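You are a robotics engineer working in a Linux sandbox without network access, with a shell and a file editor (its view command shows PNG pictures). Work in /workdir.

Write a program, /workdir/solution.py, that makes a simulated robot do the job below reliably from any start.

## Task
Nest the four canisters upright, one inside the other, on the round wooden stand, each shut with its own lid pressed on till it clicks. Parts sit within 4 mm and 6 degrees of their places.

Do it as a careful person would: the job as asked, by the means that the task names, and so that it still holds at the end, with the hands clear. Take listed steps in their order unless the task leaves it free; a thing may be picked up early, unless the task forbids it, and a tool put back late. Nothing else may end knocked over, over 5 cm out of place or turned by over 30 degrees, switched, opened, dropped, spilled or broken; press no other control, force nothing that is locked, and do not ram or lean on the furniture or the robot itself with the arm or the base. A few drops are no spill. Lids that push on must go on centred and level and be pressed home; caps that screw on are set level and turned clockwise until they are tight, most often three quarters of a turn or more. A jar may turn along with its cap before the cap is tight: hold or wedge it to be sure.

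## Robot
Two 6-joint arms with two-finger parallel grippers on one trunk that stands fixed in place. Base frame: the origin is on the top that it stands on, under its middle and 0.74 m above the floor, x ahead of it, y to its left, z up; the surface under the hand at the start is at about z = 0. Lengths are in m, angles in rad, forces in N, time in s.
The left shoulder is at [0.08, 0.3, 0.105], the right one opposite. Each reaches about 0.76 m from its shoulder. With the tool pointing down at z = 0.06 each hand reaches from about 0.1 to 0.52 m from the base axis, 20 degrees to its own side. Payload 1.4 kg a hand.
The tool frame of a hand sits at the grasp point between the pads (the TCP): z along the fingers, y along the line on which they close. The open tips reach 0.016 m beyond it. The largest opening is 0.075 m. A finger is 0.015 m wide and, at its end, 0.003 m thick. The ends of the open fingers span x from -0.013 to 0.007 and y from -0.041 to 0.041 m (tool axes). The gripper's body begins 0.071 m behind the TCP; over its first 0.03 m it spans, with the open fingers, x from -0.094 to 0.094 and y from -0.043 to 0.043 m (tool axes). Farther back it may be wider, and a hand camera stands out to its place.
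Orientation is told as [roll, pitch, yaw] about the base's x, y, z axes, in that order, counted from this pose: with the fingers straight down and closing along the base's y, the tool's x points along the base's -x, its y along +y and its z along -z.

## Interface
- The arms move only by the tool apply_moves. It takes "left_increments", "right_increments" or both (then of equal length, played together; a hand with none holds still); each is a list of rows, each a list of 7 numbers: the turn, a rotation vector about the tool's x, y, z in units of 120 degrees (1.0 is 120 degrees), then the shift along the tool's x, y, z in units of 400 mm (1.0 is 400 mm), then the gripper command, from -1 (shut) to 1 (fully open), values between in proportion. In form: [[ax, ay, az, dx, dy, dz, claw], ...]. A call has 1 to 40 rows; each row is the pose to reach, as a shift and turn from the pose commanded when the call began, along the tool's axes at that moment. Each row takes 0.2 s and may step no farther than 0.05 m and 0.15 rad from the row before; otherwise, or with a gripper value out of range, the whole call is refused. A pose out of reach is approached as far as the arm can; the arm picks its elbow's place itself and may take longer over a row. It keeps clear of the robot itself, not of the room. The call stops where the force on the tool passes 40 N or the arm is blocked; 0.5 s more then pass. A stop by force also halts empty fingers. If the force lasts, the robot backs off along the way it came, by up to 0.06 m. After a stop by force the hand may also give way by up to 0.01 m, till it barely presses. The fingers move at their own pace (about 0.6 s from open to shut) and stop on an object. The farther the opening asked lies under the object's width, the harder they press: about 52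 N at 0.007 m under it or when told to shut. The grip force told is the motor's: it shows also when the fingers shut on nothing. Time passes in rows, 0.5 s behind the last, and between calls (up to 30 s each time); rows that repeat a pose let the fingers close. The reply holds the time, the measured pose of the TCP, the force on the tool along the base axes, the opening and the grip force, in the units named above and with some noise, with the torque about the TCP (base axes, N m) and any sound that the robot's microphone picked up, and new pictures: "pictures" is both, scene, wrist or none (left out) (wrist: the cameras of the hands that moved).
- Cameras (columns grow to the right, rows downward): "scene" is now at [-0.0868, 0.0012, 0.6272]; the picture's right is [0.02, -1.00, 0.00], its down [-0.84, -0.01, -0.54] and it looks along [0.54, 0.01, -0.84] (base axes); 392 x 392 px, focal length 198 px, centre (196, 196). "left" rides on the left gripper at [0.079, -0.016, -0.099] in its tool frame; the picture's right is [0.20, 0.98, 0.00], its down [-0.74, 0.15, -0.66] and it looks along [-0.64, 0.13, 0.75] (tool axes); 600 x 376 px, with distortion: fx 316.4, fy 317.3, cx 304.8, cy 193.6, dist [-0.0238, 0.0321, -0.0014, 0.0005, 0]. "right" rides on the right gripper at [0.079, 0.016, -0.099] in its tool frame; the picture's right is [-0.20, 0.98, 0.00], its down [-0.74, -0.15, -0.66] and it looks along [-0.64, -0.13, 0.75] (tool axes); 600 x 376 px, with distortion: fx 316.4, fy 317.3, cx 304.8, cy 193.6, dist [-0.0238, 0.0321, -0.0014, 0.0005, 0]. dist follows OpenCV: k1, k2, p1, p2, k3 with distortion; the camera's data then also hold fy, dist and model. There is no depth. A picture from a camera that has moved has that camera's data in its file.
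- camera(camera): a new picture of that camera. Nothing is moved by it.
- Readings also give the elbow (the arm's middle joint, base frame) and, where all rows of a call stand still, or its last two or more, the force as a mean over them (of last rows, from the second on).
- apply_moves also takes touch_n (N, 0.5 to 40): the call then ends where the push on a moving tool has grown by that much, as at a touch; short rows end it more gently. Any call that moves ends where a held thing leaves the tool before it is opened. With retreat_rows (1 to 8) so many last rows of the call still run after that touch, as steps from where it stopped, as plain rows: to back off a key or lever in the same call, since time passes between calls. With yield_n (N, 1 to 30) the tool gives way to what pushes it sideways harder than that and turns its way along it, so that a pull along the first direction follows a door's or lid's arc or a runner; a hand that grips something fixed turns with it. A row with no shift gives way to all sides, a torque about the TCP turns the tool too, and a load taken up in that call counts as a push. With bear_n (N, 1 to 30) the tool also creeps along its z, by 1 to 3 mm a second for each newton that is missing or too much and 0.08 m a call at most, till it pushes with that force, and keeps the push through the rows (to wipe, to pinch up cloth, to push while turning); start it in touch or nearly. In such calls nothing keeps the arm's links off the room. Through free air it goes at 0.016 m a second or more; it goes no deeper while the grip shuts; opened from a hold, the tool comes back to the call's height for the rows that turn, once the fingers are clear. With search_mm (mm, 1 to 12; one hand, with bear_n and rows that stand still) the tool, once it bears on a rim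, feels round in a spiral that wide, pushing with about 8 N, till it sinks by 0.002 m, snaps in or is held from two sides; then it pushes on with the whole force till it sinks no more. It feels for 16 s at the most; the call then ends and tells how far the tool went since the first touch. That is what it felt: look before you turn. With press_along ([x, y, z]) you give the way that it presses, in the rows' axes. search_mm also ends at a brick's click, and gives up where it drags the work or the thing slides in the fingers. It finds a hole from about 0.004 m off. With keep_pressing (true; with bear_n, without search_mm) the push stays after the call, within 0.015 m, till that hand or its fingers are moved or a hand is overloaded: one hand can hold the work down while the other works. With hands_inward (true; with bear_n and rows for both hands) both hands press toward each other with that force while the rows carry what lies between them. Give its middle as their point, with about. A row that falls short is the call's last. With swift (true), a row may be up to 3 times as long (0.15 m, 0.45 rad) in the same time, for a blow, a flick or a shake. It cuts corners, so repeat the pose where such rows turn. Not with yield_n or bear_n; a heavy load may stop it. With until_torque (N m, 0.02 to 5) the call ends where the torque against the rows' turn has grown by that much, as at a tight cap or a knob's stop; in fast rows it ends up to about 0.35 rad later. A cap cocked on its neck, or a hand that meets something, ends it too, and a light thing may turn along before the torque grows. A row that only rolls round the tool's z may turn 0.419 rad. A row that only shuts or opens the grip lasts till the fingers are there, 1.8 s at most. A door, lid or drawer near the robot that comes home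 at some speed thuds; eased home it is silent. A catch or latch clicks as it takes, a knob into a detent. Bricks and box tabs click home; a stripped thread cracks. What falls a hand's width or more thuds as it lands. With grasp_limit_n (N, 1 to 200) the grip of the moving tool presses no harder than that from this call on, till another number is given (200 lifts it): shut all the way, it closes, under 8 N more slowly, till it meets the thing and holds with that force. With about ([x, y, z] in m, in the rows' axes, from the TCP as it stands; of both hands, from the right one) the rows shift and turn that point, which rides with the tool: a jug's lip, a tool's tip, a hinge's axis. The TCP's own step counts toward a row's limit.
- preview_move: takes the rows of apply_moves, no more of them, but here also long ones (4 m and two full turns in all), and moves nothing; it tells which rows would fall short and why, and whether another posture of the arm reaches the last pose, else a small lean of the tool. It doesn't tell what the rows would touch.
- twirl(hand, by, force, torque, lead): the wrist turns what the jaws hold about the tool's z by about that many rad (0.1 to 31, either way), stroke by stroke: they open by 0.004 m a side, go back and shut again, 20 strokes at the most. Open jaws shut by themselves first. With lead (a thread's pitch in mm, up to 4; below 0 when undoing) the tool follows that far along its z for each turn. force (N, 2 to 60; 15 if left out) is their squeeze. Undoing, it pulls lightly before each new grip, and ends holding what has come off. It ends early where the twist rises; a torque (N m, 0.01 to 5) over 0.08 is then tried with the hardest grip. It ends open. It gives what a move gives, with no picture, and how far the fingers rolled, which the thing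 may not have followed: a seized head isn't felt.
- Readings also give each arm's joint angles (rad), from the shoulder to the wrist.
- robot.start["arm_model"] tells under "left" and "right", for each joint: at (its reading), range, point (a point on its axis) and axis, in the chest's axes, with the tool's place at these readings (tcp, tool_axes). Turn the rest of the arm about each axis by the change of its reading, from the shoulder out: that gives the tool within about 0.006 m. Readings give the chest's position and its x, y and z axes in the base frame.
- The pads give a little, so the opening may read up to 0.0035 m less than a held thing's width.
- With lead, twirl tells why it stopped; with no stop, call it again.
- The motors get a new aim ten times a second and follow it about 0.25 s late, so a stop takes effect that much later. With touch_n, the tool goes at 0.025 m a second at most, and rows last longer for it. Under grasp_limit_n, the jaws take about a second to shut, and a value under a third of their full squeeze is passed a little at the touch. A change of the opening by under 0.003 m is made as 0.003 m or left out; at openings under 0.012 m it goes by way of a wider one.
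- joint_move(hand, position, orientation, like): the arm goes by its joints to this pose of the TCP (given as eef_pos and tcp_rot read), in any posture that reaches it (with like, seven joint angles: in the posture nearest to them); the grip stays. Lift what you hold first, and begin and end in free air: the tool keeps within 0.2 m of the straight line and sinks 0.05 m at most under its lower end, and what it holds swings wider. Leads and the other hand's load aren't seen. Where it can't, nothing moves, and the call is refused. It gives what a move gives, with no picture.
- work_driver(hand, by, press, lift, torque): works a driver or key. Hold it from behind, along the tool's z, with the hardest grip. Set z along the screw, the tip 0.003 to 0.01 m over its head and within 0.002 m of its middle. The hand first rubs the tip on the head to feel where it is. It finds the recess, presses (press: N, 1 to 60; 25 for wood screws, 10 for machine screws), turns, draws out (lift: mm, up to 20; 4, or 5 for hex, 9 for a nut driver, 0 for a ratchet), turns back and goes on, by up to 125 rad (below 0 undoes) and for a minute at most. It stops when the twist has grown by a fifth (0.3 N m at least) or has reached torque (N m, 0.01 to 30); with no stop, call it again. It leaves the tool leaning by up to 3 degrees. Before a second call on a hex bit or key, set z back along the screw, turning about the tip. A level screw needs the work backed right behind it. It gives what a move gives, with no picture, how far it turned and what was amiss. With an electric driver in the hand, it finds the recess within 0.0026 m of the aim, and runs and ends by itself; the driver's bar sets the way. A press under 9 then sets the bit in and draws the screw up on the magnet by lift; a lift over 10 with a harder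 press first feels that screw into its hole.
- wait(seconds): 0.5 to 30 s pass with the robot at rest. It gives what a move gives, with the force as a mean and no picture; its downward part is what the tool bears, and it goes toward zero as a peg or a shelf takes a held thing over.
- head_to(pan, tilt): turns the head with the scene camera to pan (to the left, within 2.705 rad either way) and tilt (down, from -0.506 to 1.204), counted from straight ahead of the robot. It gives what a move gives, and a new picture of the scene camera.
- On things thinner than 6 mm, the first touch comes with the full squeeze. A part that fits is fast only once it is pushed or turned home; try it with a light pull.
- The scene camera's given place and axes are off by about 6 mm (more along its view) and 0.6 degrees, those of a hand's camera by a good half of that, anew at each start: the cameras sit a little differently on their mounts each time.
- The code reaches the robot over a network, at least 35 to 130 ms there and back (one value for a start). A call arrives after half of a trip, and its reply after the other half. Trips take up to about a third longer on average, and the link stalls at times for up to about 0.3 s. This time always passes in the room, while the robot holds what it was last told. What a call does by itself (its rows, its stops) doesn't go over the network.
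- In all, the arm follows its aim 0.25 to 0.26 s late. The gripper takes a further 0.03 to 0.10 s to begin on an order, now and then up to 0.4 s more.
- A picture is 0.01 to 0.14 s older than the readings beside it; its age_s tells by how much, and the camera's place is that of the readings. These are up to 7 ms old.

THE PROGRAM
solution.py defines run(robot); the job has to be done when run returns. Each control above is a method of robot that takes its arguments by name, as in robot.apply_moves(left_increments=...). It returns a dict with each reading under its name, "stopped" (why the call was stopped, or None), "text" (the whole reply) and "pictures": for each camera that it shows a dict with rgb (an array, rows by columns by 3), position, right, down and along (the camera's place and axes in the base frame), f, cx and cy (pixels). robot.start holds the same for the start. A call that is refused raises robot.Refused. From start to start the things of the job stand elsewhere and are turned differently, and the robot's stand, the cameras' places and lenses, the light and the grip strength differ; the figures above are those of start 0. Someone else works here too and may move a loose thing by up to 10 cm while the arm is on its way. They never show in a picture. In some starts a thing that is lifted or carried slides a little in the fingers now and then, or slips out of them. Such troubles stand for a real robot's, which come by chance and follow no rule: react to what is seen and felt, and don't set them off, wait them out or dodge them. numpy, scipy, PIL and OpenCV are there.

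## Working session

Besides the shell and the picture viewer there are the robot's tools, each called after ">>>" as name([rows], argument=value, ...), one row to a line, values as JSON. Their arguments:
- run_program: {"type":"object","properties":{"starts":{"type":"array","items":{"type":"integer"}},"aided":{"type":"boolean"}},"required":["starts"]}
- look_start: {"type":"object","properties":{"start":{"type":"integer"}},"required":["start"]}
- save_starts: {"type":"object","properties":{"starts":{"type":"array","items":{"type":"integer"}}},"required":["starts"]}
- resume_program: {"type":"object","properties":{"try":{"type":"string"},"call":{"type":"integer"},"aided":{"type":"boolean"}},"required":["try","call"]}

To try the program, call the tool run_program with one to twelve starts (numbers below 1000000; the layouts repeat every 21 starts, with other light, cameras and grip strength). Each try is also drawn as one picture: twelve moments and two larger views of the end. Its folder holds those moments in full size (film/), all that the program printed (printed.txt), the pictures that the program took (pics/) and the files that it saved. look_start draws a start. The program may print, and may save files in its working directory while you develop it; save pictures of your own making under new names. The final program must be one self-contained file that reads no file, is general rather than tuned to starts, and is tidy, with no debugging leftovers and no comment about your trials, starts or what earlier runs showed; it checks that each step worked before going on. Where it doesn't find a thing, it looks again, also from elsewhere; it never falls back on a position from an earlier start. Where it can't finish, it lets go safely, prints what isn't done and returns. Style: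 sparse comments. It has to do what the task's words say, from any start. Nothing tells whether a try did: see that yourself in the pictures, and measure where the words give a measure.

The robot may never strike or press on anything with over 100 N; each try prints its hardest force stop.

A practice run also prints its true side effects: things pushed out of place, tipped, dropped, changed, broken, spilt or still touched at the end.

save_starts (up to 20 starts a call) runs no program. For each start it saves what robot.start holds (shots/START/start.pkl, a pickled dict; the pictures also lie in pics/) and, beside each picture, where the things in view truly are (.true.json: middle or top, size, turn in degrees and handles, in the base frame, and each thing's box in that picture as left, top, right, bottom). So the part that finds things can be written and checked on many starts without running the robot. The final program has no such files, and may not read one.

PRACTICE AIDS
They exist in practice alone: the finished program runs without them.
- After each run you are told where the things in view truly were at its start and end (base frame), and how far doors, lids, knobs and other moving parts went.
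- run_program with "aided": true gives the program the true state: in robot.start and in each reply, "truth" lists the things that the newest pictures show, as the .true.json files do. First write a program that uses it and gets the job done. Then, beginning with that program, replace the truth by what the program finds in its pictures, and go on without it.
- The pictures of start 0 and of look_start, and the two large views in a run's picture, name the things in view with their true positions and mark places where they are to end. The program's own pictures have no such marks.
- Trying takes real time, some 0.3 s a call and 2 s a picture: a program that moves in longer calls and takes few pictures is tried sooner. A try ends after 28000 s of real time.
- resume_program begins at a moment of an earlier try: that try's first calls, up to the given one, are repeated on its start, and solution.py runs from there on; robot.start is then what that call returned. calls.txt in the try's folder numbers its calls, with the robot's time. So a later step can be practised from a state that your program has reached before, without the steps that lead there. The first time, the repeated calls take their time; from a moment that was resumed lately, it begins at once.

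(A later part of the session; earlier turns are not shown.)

View /workdir/start0/pics/000_scene.png

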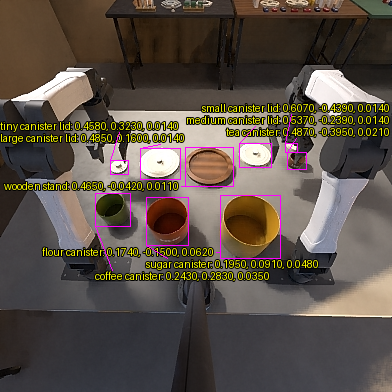

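```bash
cd /workdir/dev; ls; wc -l src/*.py; cat src/p1.py
```

```text
__pycache__
a.png
a1.py
a2.py
a3.py
a4.py
all.py
b.png
ba0.pkl
ba17.pkl
ba3.pkl
c1.py
cal.pkl
cal.py
cal2.pkl
chains
cm.py
crop.py
ev.py
f1.py
f2.py
final.py
fit.py
fit0.pkl
fit17.pkl
fit3.pkl
geo.py
harness.py
held.py
held_lib.py
jl.py
kin.py
kin0.py
lg.py
list.py
list.txt
list2.py
m0.png
m1.png
m2.png
m3.png
mk.sh
mock.py
mont.py
mv.py
n.sh
off.py
ov.py
pics.py
play.py
play2.py
plot.py
prep.py
r1.py
replay.py
res.sh
s1.py
s2.py
s3.py
sc.sh
score.py
src
src_033
subs.py
t1.py
t2.py
t3.py
t4.py
t5.py
t6.py
t7.py
tp1.py
tp2.py
tp3.py
tp4.py
tp5.py
tp6.py
tp7.py
w0.png
w1.png
w2.png
w3.png
w4.png
why.py
x1.py
x2.py
x3.py
x4.py
x5.py
x6.cfg
x6.py
x7.py
xl.py
  549 src/p1.py
  228 src/p2.py
  312 src/p3.py
  603 src/p4.py
 1692 total
"""Nests four lidded canisters on the wooden stand, working from the inside out.

The head camera finds things roughly. The hand cameras fit their outlines, and one Kalman filter
learns from these fits both where the things are and how far the arms' readings are off.
"""
from contextlib import suppress
from itertools import product

import cv2
import numpy as np
from scipy.sparse import csr_matrix
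from scipy.sparse.csgraph import dijkstra
from scipy.spatial import ConvexHull
from scipy.spatial.transform import Rotation

MM = 1e-3
UP = np.array([0., 0., 1.])
DOWN = np.diag([-1., 1., -1.])

# name: colour, radius, height, weight in N
THINGS = {
    'stand': ('wood', 98 * MM, 22 * MM, 0.),
    'flour canister': ('yellow', 78 * MM, 123 * MM, 1.5),
    'sugar canister': ('orange', 62 * MM, 96 * MM, 1.),
    'coffee canister': ('green', 46 * MM, 69 * MM, .5),
    'tea canister': ('brown', 30 * MM, 42 * MM, .2),
    'large lid': ('cream', 82 * MM, 28 * MM, .6),
    'medium lid': ('cream', 66 * MM, 28 * MM, .4),
    'small lid': ('cream', 50 * MM, 28 * MM, .25),
    'tiny lid': ('cream', 34 * MM, 28 * MM, .1),
}
STEPS = [('tiny lid', 'tea canister'), ('tea canister', 'coffee canister'), ('small lid', 'coffee canister'),
         ('coffee canister', 'sugar canister'), ('medium lid', 'sugar canister'), ('flour canister', 'stand'),
         ('sugar canister', 'flour canister'), ('large lid', 'flour canister')]
WALL, FLOOR = 2 * MM, 4 * MM
SKIRT, OVERLAP, KNOB_R = 12 * MM, 8 * MM, 11 * MM
RECESS_R, RECESS_Z = 80 * MM, 10 * MM
# The edges: which way they face (outward, upward), then in mm how much wider and higher they are than
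# nominal and their rounding, where they show when they face the camera, and their weights in both cases
EDGES = {
    'lid': ((1, 1), (-.55, -.75, .65), (-.7, -1.05), (1, 1)),
    'skirt': ((1, -1), (.3, -.2, .35), (0, 0), (.4, 0)),
    'held lid': ((1, 1), (-.55, -.75, .65), (-.7, -1.05), (1, .5)),
    'held skirt': ((1, -1), (.3, -.2, .35), (0, 0), (1, 0)),
    'knob': ((1, 1), (1.55, 0, 1.85), (1.55, -1.), (.2, .2)),
    'rim': ((1, 1), (-.1, .3, 1.15), (-.15, 0), (.9, .3)),
    'mouth': ((-1, 1), (-.15, .35, .7), (-.2, .85), (.9, .3)),
    'stand': ((1, 1), (-.85, -.95, 1.65), (-1., -1.95), (1, 1)),
    'recess': ((-1, 1), (.35, .25, 0), (.25, .45), (.6, .6)),
    'foot': ((1, -1), (0, 0, 3.), (0, 0), (0, 0)),
}

# The left arm; the right one is its mirror image.
BASE = np.array([.06, .3, 0.])
SHOULDER_R, SHOULDER_Z = .02, .105
UPPER_ARM, FOREARM, FOREARM_BEND, WRIST_LINK = .264, .25224, .2402, .074
WRIST = np.array([-.044, 0., -.1662])
JOINT_LOW = np.array([-2.2, -1.3, .27, -1.52, .06, -2.03])
JOINT_HIGH = np.array([2.2, 2., 3.03, 1.52, 3.08, 2.03])
STIFFNESS = np.array([80., 80., 80., 10., 10., 10.])
PLAY = np.array([.0024, 0, 0, 0, 0, 0])
STICTION = np.array([.005, 9, 9, 9, 9, 9])
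LEVERS = np.array([.45, .45, .35, .25, .17, .1])
BLOCKED = np.array([.04, .05, .05, .09, .09, .09])
FULL_OPENING = 75 * MM
ROOMY, TIGHT = 28 * MM, 10 * MM
HOVER, HOP = 40 * MM, 8 * MM
DRAG_FORCE = 10.
PINCHED = .75
MOST_CALLS = 800
# Cross-sections of a finger: z, near x, far x, thickness
FINGER = np.array([[15.3, 6, -7.3, 2.5], [-11.5, 6.2, -26.4, 7.3], [-52, 6.3, -55, 24], [-62, 6.3, -62, 24]]) * MM
CAMERA_AT = np.array([79., -16.3, -98.6]) * MM
CAMERA_TURN = np.array([-.5998, -.4883, 1.304])
# Expected size of the errors: base shift and tilt, joint offsets and gains, flex, link lengths and
# twists, tool shift and turn, focal length and picture centre
ERROR_SPREAD = np.r_[.008, .004, .003, [.02] * 3, [.03] * 5, [.008] * 6, [.003] * 3, [.004] * 2, [.005] * 3,
                     [.001] * 3, [.008] * 3, .005, 3., 3.]


class Trouble(Exception):
    """A step did not go as planned."""


def turn(vector):
    return Rotation.from_rotvec(vector).as_matrix()


def turn_of(matrix):
    return Rotation.from_matrix(matrix).as_rotvec()


def norm(vectors):
    return np.linalg.norm(vectors, axis=-1)


def ramp(value, low, high):
    return np.clip((value - low) / (high - low), 0, 1)


def ring(radius, z, angles):
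    return np.stack([radius * np.cos(angles), radius * np.sin(angles), z + 0 * angles], -1)


def around(count):
    return np.arange(count) * 2 * np.pi / count


def eased(steps):
    """Fractions of a way that starts and ends gently, and is about that many steps long."""
    count = int(1.5 * steps) + 1
    return (1 - np.cos(np.pi * np.arange(1, count + 1) / count)) / 2


class Thing:
    """A stand, canister or lid. Its origin is the middle of its underside."""

    def __init__(self, name, first):
        self.name = name
        self.colour, self.radius, self.height, self.weight = THINGS[name]
        self.is_lid, self.is_stand = self.colour == 'cream', self.colour == 'wood'
        self.slot = slice(first, first + 5)
        self.lid = self.holder = self.seat = None
        self.found = self.confirmed = self.is_full = self.in_place = False
        self.not_at, self.nudges = [], 0

    @property
    def has_knob(self):
        return self.is_lid or self.lid is not None

    @property
    def lid_z(self):
        return 0. if self.is_lid else self.height - OVERLAP

    @property
    def top(self):
        return self.lid_z + self.lid.height if self.lid else self.height

    @property
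    def width(self):
        return (self.lid or self).radius

    @property
    def stack(self):
        """The thing and all that it stands in."""
        return [self] + (self.seat.stack if self.seat else [])

    def solids(self):
        """Hollow cylinders: inner radius, outer radius, bottom, top."""
        r, h, z = self.radius, self.height, self.lid_z
        if self.is_stand:
            return [(RECESS_R, r, 0, h), (-1, r, 0, RECESS_Z)]
        solids = [] if self.is_lid else [(r - WALL, r, 0, h), (-1, r, 0, FLOOR)]
        if self.has_knob:
            solids += [(-1, self.width, z, z + SKIRT), (-1, KNOB_R, z + SKIRT, self.top)]
        return solids

    def drums(self):
        """The parts that make up the silhouette: colour, radius, bottom, top."""
        drums = [] if self.is_lid else [(self.colour, self.radius, 0, self.lid_z if self.lid else self.height)]
        if self.has_knob:
            drums.append(('cream', self.width - .2 * MM, self.lid_z, self.lid_z + SKIRT))
        return drums

    def edges(self, eye):
        """Edge points as seen from eye: place, tangent, weight, whether convex, silhouette colour."""
        groups = []

        def add_ring(radius, z, edge, near='', far=''):
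            facing, (wider, higher, rounding), shaded, weights = EDGES[edge]
            angles = around(int(np.clip(radius / MM * (2.4 if self.holder else 1.3), 20, 84)))
            toward = ring(1, 0, angles) @ eye - radius
            grazing = np.c_[eye[2] - z + 0 * toward, -toward] / np.hypot(eye[2] - z, toward)[:, None]
            grazing *= np.sign(grazing @ facing)[:, None]
            is_silhouette = (grazing * facing >= 0).all(1)
            shifts = MM * np.where(is_silhouette[:, None], rounding * (grazing - facing) + [wider, higher], shaded)
            groups.append((ring(radius + shifts[:, 0], z + shifts[:, 1], angles), ring(1, 0, angles + np.pi / 2),
                           np.where(is_silhouette, *weights), 0 * angles + facing[0], np.where(toward > 0, near, far)))

        if self.has_knob:
            add_ring(self.width, self.lid_z + SKIRT, 'held lid' if self.holder else 'lid', 'cream', 'cream')
            add_ring(self.width, self.lid_z, 'held skirt' if self.holder else 'skirt')
            add_ring(KNOB_R, self.top, 'knob')
        elif self.is_stand:
            add_ring(self.radius, self.height, 'stand', far=self.colour)
            add_ring(RECESS_R, self.height, 'recess')
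        else:
            add_ring(self.radius, self.height, 'rim', far=self.colour)
            add_ring(self.radius - WALL, self.height, 'mouth')
        if not self.is_lid:
            add_ring(self.radius, 0, 'foot', near=self.colour)
            z = np.arange(6 * MM, self.height - OVERLAP, 6 * MM)
            for sign in (-1, 1):
                angle = np.arctan2(eye[1], eye[0]) + sign * np.arccos(min(self.radius / norm(eye[:2]), 1))
                groups.append((ring(self.radius - MM, z, angle + 0 * z), np.outer(0 * z + sign, UP), 0 * z, 0 * z + 1,
                               np.full(len(z), self.colour)))
        return [np.concatenate(column) for column in zip(*groups)]

    def hides(self, points, eye):
        """Which of the points lie behind this thing; all in its own frame."""
        rays = eye - points
        rise = np.where(abs(rays[:, 2]) < 1e-9, 1e-9, rays[:, 2])
        nearest = -(points[:, :2] * rays[:, :2]).sum(1) / ((rays[:, :2] ** 2).sum(1) + 1e-12)
        hidden = np.zeros(len(points), bool)
        for inner, outer, low, high in self.solids():
            skin = min(1.8 * MM, .4 * (outer - inner))
            ends = np.sort([(low + skin - points[:, 2]) / rise, (high - skin - points[:, 2]) / rise], 0).clip(0, 1)
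            steps = np.vstack([ends, nearest.clip(*ends)])
            radii = norm(points[:, :2] + steps[..., None] * rays[:, :2])
            hidden |= (ends[1] > ends[0]) & (radii.min(0) < outer - skin) & (radii.max(0) > inner + skin)
        return hidden


class View:
    """A picture with its camera."""

    def __init__(self, picture):
        self.picture = picture
        self.eye = np.array(picture['position'], float)
        axes = np.column_stack([picture['right'], picture['down'], picture['along']])
        self.axes = Rotation.from_matrix(axes).as_matrix()
        self.lens = np.zeros(3)
        rgb = np.asarray(picture['rgb'], np.float32)
        self.light = cv2.GaussianBlur(rgb + 25, (0, 0), .45)
        self.blind = np.zeros(rgb.shape[:2], np.uint8)
        tone = np.log(cv2.GaussianBlur(rgb, (0, 0), .7) + 10)
        chroma = tone[..., :2] - tone[..., 1:]
        grey = chroma[(abs(chroma - .04).max(2) < .16) & (tone[..., 1] > 4)]
        chroma -= np.median(grey, 0) if len(grey) > 500 else .05
        red, yellow = chroma[..., 0], chroma[..., 1]
        warm = ramp(1.6 * red - yellow, -.15, .1)
        self.neutral = ramp(norm(chroma), .5, .3)
        self.likeness = {
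            'green': ramp(yellow, .1, .35) * ramp(red, .14, .02),
            'yellow': ramp(yellow, .2, .5) * ramp(red, .02, .12) * (1 - warm),
            'orange': ramp(red, .3, .55) * warm,
            'brown': ramp(red - .4 * yellow, .05, .2) * warm * ramp(yellow, .7, .45),
            'wood': ramp(red - .4 * yellow, .03, .15) * warm * ramp(red, .7, .5),
            'cream': tone[..., 2] / .3,
        }

    def project(self, points):
        c = self.picture
        local = (points - self.eye) @ self.axes
        depth = np.maximum(local[..., 2], 1e-3)
        x, y = (local[..., 0] / depth).clip(-5, 5), (local[..., 1] / depth).clip(-5, 5)
        k1, k2, p1, p2 = c.get('dist', np.zeros(5))[:4]
        square = x * x + y * y
        radial = 1 + np.minimum(square, 2) * (k1 + k2 * np.minimum(square, 2))
        u = c['f'] * (x * radial + 2 * p1 * x * y + p2 * (square + 2 * x * x))
        v = c.get('fy', c['f']) * (y * radial + p1 * (square + 2 * y * y) + 2 * p2 * x * y)
        pixels = np.stack([u, v], -1) * (1 + self.lens[0]) + [c['cx'], c['cy']] + self.lens[1:]
        return np.where(local[..., 2:] > .01, pixels, -1e3)

    def normals(self, points, tangents):
        along = self.project(points + 1e-4 * tangents) - self.project(points)
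        return along[..., ::-1] * [-1, 1] / (norm(along)[..., None] + 1e-12)

    def cover(self, mask, points, border):
        """Marks the convex hull of the points in the mask."""
        pixels = self.project(points)
        pixels = pixels[pixels[:, 0] != -1e3]
        if len(pixels) > 2:
            hull = cv2.convexHull(pixels.round().astype(np.int32))
            cv2.fillConvexPoly(mask, hull, 1)
            cv2.polylines(mask, [hull], True, 1, 2 * border + 1)

    @staticmethod
    def read(image, pixels):
        rows, columns = image.shape[:2]
        return image[pixels[..., 1].astype(int).clip(0, rows - 1), pixels[..., 0].astype(int).clip(0, columns - 1)]

    def sees(self, pixels, blind=None):
        inside = ((pixels > 4) & (pixels < np.array(self.blind.shape[::-1]) - 4)).all(-1)
        return inside & (self.read(self.blind if blind is None else blind, pixels) == 0)

    def contrast(self, colour, inside, outside):
        """How much more the inside pixels look like the colour than the outside ones, from -1 to 1."""
        image = self.likeness[colour]
        step = (self.read(image, inside) - self.read(image, outside)).clip(-1, 1)
        return step * self.read(self.neutral, inside) if colour == 'cream' else step

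    def nearest_edges(self, pixels, normals, reach):
        """For each pixel, the offset along its normal to the likeliest edge, and how good that edge is."""
        length = np.ceil(max(3, 2.5 * reach))
        steps = np.arange(-length - 1, length + 1.01, .5)
        profile = 0
        for aside in (-1.5, 0, 1.5):
            middle = pixels + aside * normals[:, ::-1] * [-1, 1] - .5
            at = (middle[:, None] + steps[:, None] * normals[:, None]).astype(np.float32)
            profile = profile + cv2.remap(self.light, at, None, cv2.INTER_CUBIC, borderMode=cv2.BORDER_REPLICATE)
        slope = (profile[:, 2:] - profile[:, :-2]) / profile.mean(1, keepdims=True)
        grey = slope.mean(2)
        strength = np.sqrt(grey ** 2 + 3 * ((slope - grey[..., None]) ** 2).sum(2))
        before, here, after = strength[:, :-2], strength[:, 1:-1], strength[:, 2:]
        peak = (here >= before) & (here > after) & (here > .015)
        offset = steps[2:-2] + peak * .25 * (before - after) / np.minimum(before - 2 * here + after, -1e-9)
        score = peak * here / (here + .08) * np.exp(-.5 * (offset / reach) ** 2)
        best = np.arange(len(pixels)), score.argmax(1)
        return offset[best], score[best]

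    def by_shift(self, points, normals):
        """How many pixels an edge moves along its normal for each metre that its point moves."""
        local = (points - self.eye) @ self.axes
        inward = -(normals * local[:, :2]).sum(1) / local[:, 2]
        return (np.c_[normals, inward] * self.picture['f'] / local[:, 2:]) @ self.axes.T

    def match(self, drums, places, blind):
        """How well the silhouette of the drums shows at each of the places, from -1 to 1."""
        total = seen = whole = 0
        to_eye = self.eye - places
        heading = np.arctan2(to_eye[:, 1], to_eye[:, 0])[:, None]
        for colour, radius, low, high in drums:
            half = np.arccos(np.minimum(radius / norm(to_eye[:, :2]), 1))[:, None]
            near, far, rise = np.linspace(-1, 1, 9), np.linspace(0, 1, 15), np.array([.33, .67])
            angles = np.hstack([half * near, half + 0 * rise, half + 2 * (np.pi - half) * far, -half + 0 * rise])
            z = low + (high - low) * np.r_[0 * near, rise, 0 * far + 1, rise[::-1]]
            pixels = self.project(places[:, None] + ring(radius, z, heading + angles))
            along = np.roll(pixels, -1, 1) - np.roll(pixels, 1, 1)
            length = norm(along) + 1e-9
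            centre = pixels.mean(1, keepdims=True)
            margin = 1.2 + .07 * norm(pixels - centre).mean(1)[:, None, None]
            outward = margin * along[..., ::-1] * [-1, 1] / length[..., None]
            step = np.minimum(self.contrast(colour, pixels - outward, pixels + outward),
                              self.contrast(colour, .6 * pixels + .4 * centre, pixels + outward) + .2)
            step = 2 * step - 1 if colour == 'cream' else step
            weight = length * (self.sees(pixels + outward, blind) & self.sees(pixels - outward, blind))
            total, seen, whole = total + (weight * step).sum(1), seen + weight.sum(1), whole + length.sum(1)
        return total / np.maximum(seen + .15 * whole + 10, .6 * whole), seen / whole


class Belief:
    """Kalman filter over the arms' errors and the things' poses."""

    def __init__(self):
        count = len(ERROR_SPREAD)
        self.things = {name: Thing(name, 2 * count + 5 * i) for i, name in enumerate(THINGS)}
        self.present = list(self.things.values())
        self.mean = np.zeros(2 * count + 5 * len(THINGS))
        self.cov = np.diag(np.r_[ERROR_SPREAD, ERROR_SPREAD, np.ones(5 * len(THINGS))] ** 2)
        self.random = np.random.default_rng(0)

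    def standing(self, *without):
        return [t for t in self.present if t.found and not t.holder and t not in without]

    def place(self, thing):
        return self.pose(thing)[0]

    def pose(self, thing):
        origin, axes = thing.holder.load_frame() if thing.holder else (np.zeros(3), np.eye(3))
        state = self.mean[thing.slot]
        return origin + axes @ state[:3], axes @ turn(np.r_[state[3:], 0])

    def put(self, thing, place, across, height=.05 * MM, tilt=.001):
        self.mean[thing.slot] = np.r_[place, 0, 0]
        self.cov[thing.slot], self.cov[:, thing.slot] = 0, 0
        self.loosen(thing, across, height, tilt)
        thing.found = True

    def relocate(self, thing, place):
        """Takes a new rough place for the thing, and for what stands in it."""
        shift = place - self.place(thing)
        for each in self.present:
            if thing in each.stack:
                self.put(each, self.place(each) + shift, 15 * MM)
                each.confirmed = each.in_place = False

    def loosen(self, thing, across, height=0., tilt=0.):
        self.cov[thing.slot, thing.slot] += np.diag([across, across, height, tilt, tilt]) ** 2

    def drift(self, arm):
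        """Allows for the errors that the arm's model does not follow from one posture to another."""
        index = arm.slot.start + np.r_[0:3, 28:31]
        way, arm.looked_from = norm((arm.joints - arm.looked_from) * LEVERS), arm.joints
        self.cov[index, index] += np.repeat([.6 * MM, .0015], 3) ** 2 * min(way / .3, 1)

    def unhidden(self, view, points, owner):
        free = np.ones(len(points), bool)
        for thing in self.present:
            if thing.found or thing is owner:
                origin, axes = self.pose(thing)
                free &= ~thing.hides((points - origin) @ axes, (view.eye - origin) @ axes)
        return free

    def outline(self, thing, view, origin, axes):
        """The thing's edges at the given pose, less those that things hide."""
        points, tangents, *rest = thing.edges((view.eye - origin) @ axes)
        believed, believed_axes = self.pose(thing)
        free = self.unhidden(view, believed + points @ believed_axes.T, thing)
        return [origin + points[free] @ axes.T, tangents[free] @ axes.T] + [column[free] for column in rest]

    def share(self, thing, view):
        """How much of the thing's edges the view should show, from 0 to 1."""
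        points, _, weights, *_ = self.outline(thing, view, *self.pose(thing))
        shown = weights[view.sees(view.project(points))].sum()
        return shown / thing.edges(np.ones(3))[2].sum() * (shown > 15)

    def spot(self, thing, view, within=9.):
        """Searches the table round the thing's last place; gives the likeliest place and its score."""
        blind = view.blind.copy()
        for other in self.present:
            if other.found and other is not thing:
                origin, axes = self.pose(other)
                for _, radius, low, high in other.drums():
                    shell = np.vstack([ring(radius, z, around(24)) for z in (low, high)])
                    view.cover(blind, origin + shell @ axes.T, 1)
        places = np.mgrid[0:.9:.005, -1.1:1.1:.005, 0:1].reshape(3, -1).T
        places = places[(norm(abs(places) - BASE) < .83) & (norm(places - self.mean[thing.slot][:3]) < within)]
        middles = view.project(places + UP * thing.top / 2)
        likely = view.sees(middles, 0 * blind)
        if not thing.has_knob:
            likely &= view.read(cv2.dilate(view.likeness[thing.colour], np.ones((5, 5))), middles) > .3
        for other in self.standing(thing):
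            if other.top > self.place(thing)[2] + MM and abs(self.place(other)[2]) < 2 * MM:
                likely &= norm((places - self.place(other))[:, :2]) > thing.width + other.width - 20 * MM
        for place in thing.not_at:
            likely &= norm(places - place) > 30 * MM
        if not likely.any():
            return np.zeros(3), -1.
        places = places[likely]
        scores = np.concatenate([view.match(thing.drums(), part, blind)[0]
                                 for part in np.array_split(places, len(places) // 4000 + 1)])
        fine = np.mgrid[-3:4, -3:4, 0:1].reshape(3, -1).T * 1.3 * MM
        places = (places[np.argsort(-scores)[:8], None] + fine).reshape(-1, 3)
        scores = view.match(thing.drums(), places, blind)[0]
        best = places[scores.argmax()]
        return best, scores.max() - max(norm(abs(best) - BASE) - .68, 0)

    def follow(self, thing, view):
        """Takes the place at which the thing shows, if that is clearly another one; tells whether it is."""
        if thing.is_lid and view.match(thing.drums(), self.place(thing)[None], view.blind)[1] < .8:
            return False
        place, score = self.spot(thing, view, .13)
        has_moved = score > max(self.spot(thing, view, 22 * MM)[1] + .15, .3)
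        if has_moved:
            self.relocate(thing, place)
        return has_moved

    def link(self, thing, arm, origin):
        """How the state moves what the camera sees: the thing's shift and tilt, the lens, the edges' bias."""
        link = np.zeros((10, len(self.mean)))
        if thing.holder:
            axes = thing.holder.load_frame()[1]
            link[:3, thing.slot][:, :3], link[3:5, thing.slot][:, 3:] = axes, axes[:2, :2]
        else:
            link[:5, thing.slot] = np.eye(5)
            shifts, turns = np.split(arm.error_basis(arm.joints), 2)
            link[:3, arm.slot] = -shifts - np.cross(turns.T, origin - arm.pose()[0]).T
            link[3:5, arm.slot] = -turns[:2]
        link[5:8, arm.slot][:, -3:] = np.eye(3)
        return link

    def guess(self, view, outline, origin, prior):
        """The shift and tilt, within the prior, at which the colours fit the silhouette best."""
        points, tangents, _, _, colours = (column[outline[4] != ''] for column in outline)
        normals = view.normals(points, tangents)
        root, stiffness = np.linalg.cholesky(prior[:5, :5]), np.linalg.inv(prior[:5, :5])
        blur = np.sqrt(np.trace(prior[:3, :3])) * view.picture['f'] / norm(view.eye - origin)
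        seeds, scale, count = np.zeros((1, 5)), 1.2, 1500
        while len(points) > 5:
            tries = self.random.normal(size=(count, 5)) @ root.T * scale + seeds[np.arange(count) % len(seeds)]
            tries = np.vstack([seeds, tries])
            tilts = np.c_[tries[:, 3:], 0 * tries[:, 0]]
            pixels = view.project(points + tries[:, None, :3] + np.cross(tilts[:, None], points - origin))
            outward = normals * (1.5 + .2 * scale * blur)
            steps = sum((colours == colour) * view.contrast(colour, pixels - outward, pixels + outward)
                        for colour in np.unique(colours))
            seen = view.sees(pixels)
            score = (steps * seen).sum(1) / (seen.sum(1) + 12) - .008 * (tries @ stiffness * tries).sum(1)
            seeds, scale, count = tries[np.argsort(-score)[:12]], scale * .4, 500
            if scale * blur < 1.5:
                break
        return np.r_[seeds[0], np.zeros(5)]

    def fit(self, thing, view, prior, state):
        """Fits the edges; gives the result, its information and how well the picture bears it out."""
        believed, believed_axes = self.pose(thing)
        stiffness = np.linalg.inv(prior)
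        centre = np.array([view.picture['cx'], view.picture['cy']])
        for reach in (3, 2, 1.5, 1, .8, .7, .7):
            origin = believed + state[:3]
            outline = self.outline(thing, view, origin, turn(np.r_[state[3:5], 0]) @ believed_axes)
            seen = view.sees(view.project(outline[0]))
            points, tangents, weights, convex, colours = (column[seen] for column in outline)
            if weights.sum() < 12:
                return None
            pixels, normals = view.project(points), view.normals(points, tangents)
            by_shift = view.by_shift(points, normals)
            rows = np.c_[by_shift, np.cross(points - origin, by_shift)[:, :2],
                         (normals * (pixels - centre)).sum(1), normals, convex, 1 + 0 * convex]
            pixels = pixels + normals * (rows[:, 5:] @ state[5:])[:, None]
            offsets, scores = view.nearest_edges(pixels, normals, reach)
            weighted = rows.T * weights * scores / (.6 * reach) ** 2
            information, pull = weighted @ rows, weighted @ (offsets + rows @ state)
            state = np.linalg.solve(information + stiffness, pull)
        steps = sum((colours == colour) * view.contrast(colour, pixels - 2.5 * normals, pixels + 2.5 * normals)
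                    for colour in np.unique(colours) if colour)
        contrast = np.sum(steps) / ((colours != '').sum() + 4)
        return state, information, pull, (weights * scores).sum() / (weights.sum() + 5), contrast

    def track(self, thing, view, arm):
        """Updates the belief from one thing in a hand camera's picture.

        Gives True if it was seen, False if it is not where it should be, None if too little of it shows.
        """
        arm.aim(view)
        origin, axes = self.pose(thing)
        outline = self.outline(thing, view, origin, axes)
        share, away = self.share(thing, view), norm(view.eye - origin)
        if share < .2 or away > .65:
            return None
        link = self.link(thing, arm, origin)
        noise = np.diag(np.r_[[.1 * MM + away * 1.3e-3] * 3, .004, .004, 1e-4, .1, .1, .3, .3] ** 2)
        tight = link @ self.cov @ link.T + noise
        loose = tight + np.diag(np.r_[6 * MM, 6 * MM, 1.5 * MM, .01, .01, np.zeros(5)] ** 2)
        starts = [np.zeros(10), self.guess(view, outline, origin, loose)]
        if thing.holder:  # It may have slid down in the fingers.
            loose[2, 2] += (4 * MM) ** 2
            starts += [-slide * np.eye(10)[2] for slide in (4 * MM, 7 * MM)]
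        fits = [fit for fit in (self.fit(thing, view, loose, start) for start in starts) if fit]
        if not fits:
            return None
        state, information, pull, support, contrast = max(
            fits, key=lambda fit: fit[3] + .3 * fit[4] - 12 * norm(fit[0][:3]) * bool(thing.holder))
        if support + .15 * max(contrast, 0) < .35 or (contrast < .15 and not thing.confirmed):
            return False if share > .35 else None
        is_sure = support + .15 * contrast > .45
        if not (is_sure or thing.confirmed):
            return None

        def surprise(prior):
            return (np.linalg.slogdet(np.eye(10) + prior @ information)[1]
                    - pull @ np.linalg.solve(information + np.linalg.inv(prior), pull))

        if surprise(tight) > surprise(loose) + 14:
            if not is_sure:
                return None
            self.loosen(thing, *((3 * MM, 6 * MM, .015) if thing.holder else (6 * MM,)))
        noise[:3, :3] += np.eye(3) * (.03 * norm(state[:3])) ** 2
        prior = link @ self.cov @ link.T + noise
        gain = np.linalg.solve(prior, link @ self.cov).T
        posterior = np.linalg.inv(information + np.linalg.inv(prior))
        self.mean += gain @ posterior @ pull
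        self.cov -= gain @ (prior - posterior) @ gain.T
        self.cov = (self.cov + self.cov.T) / 2
        thing.confirmed = True
        return True
```

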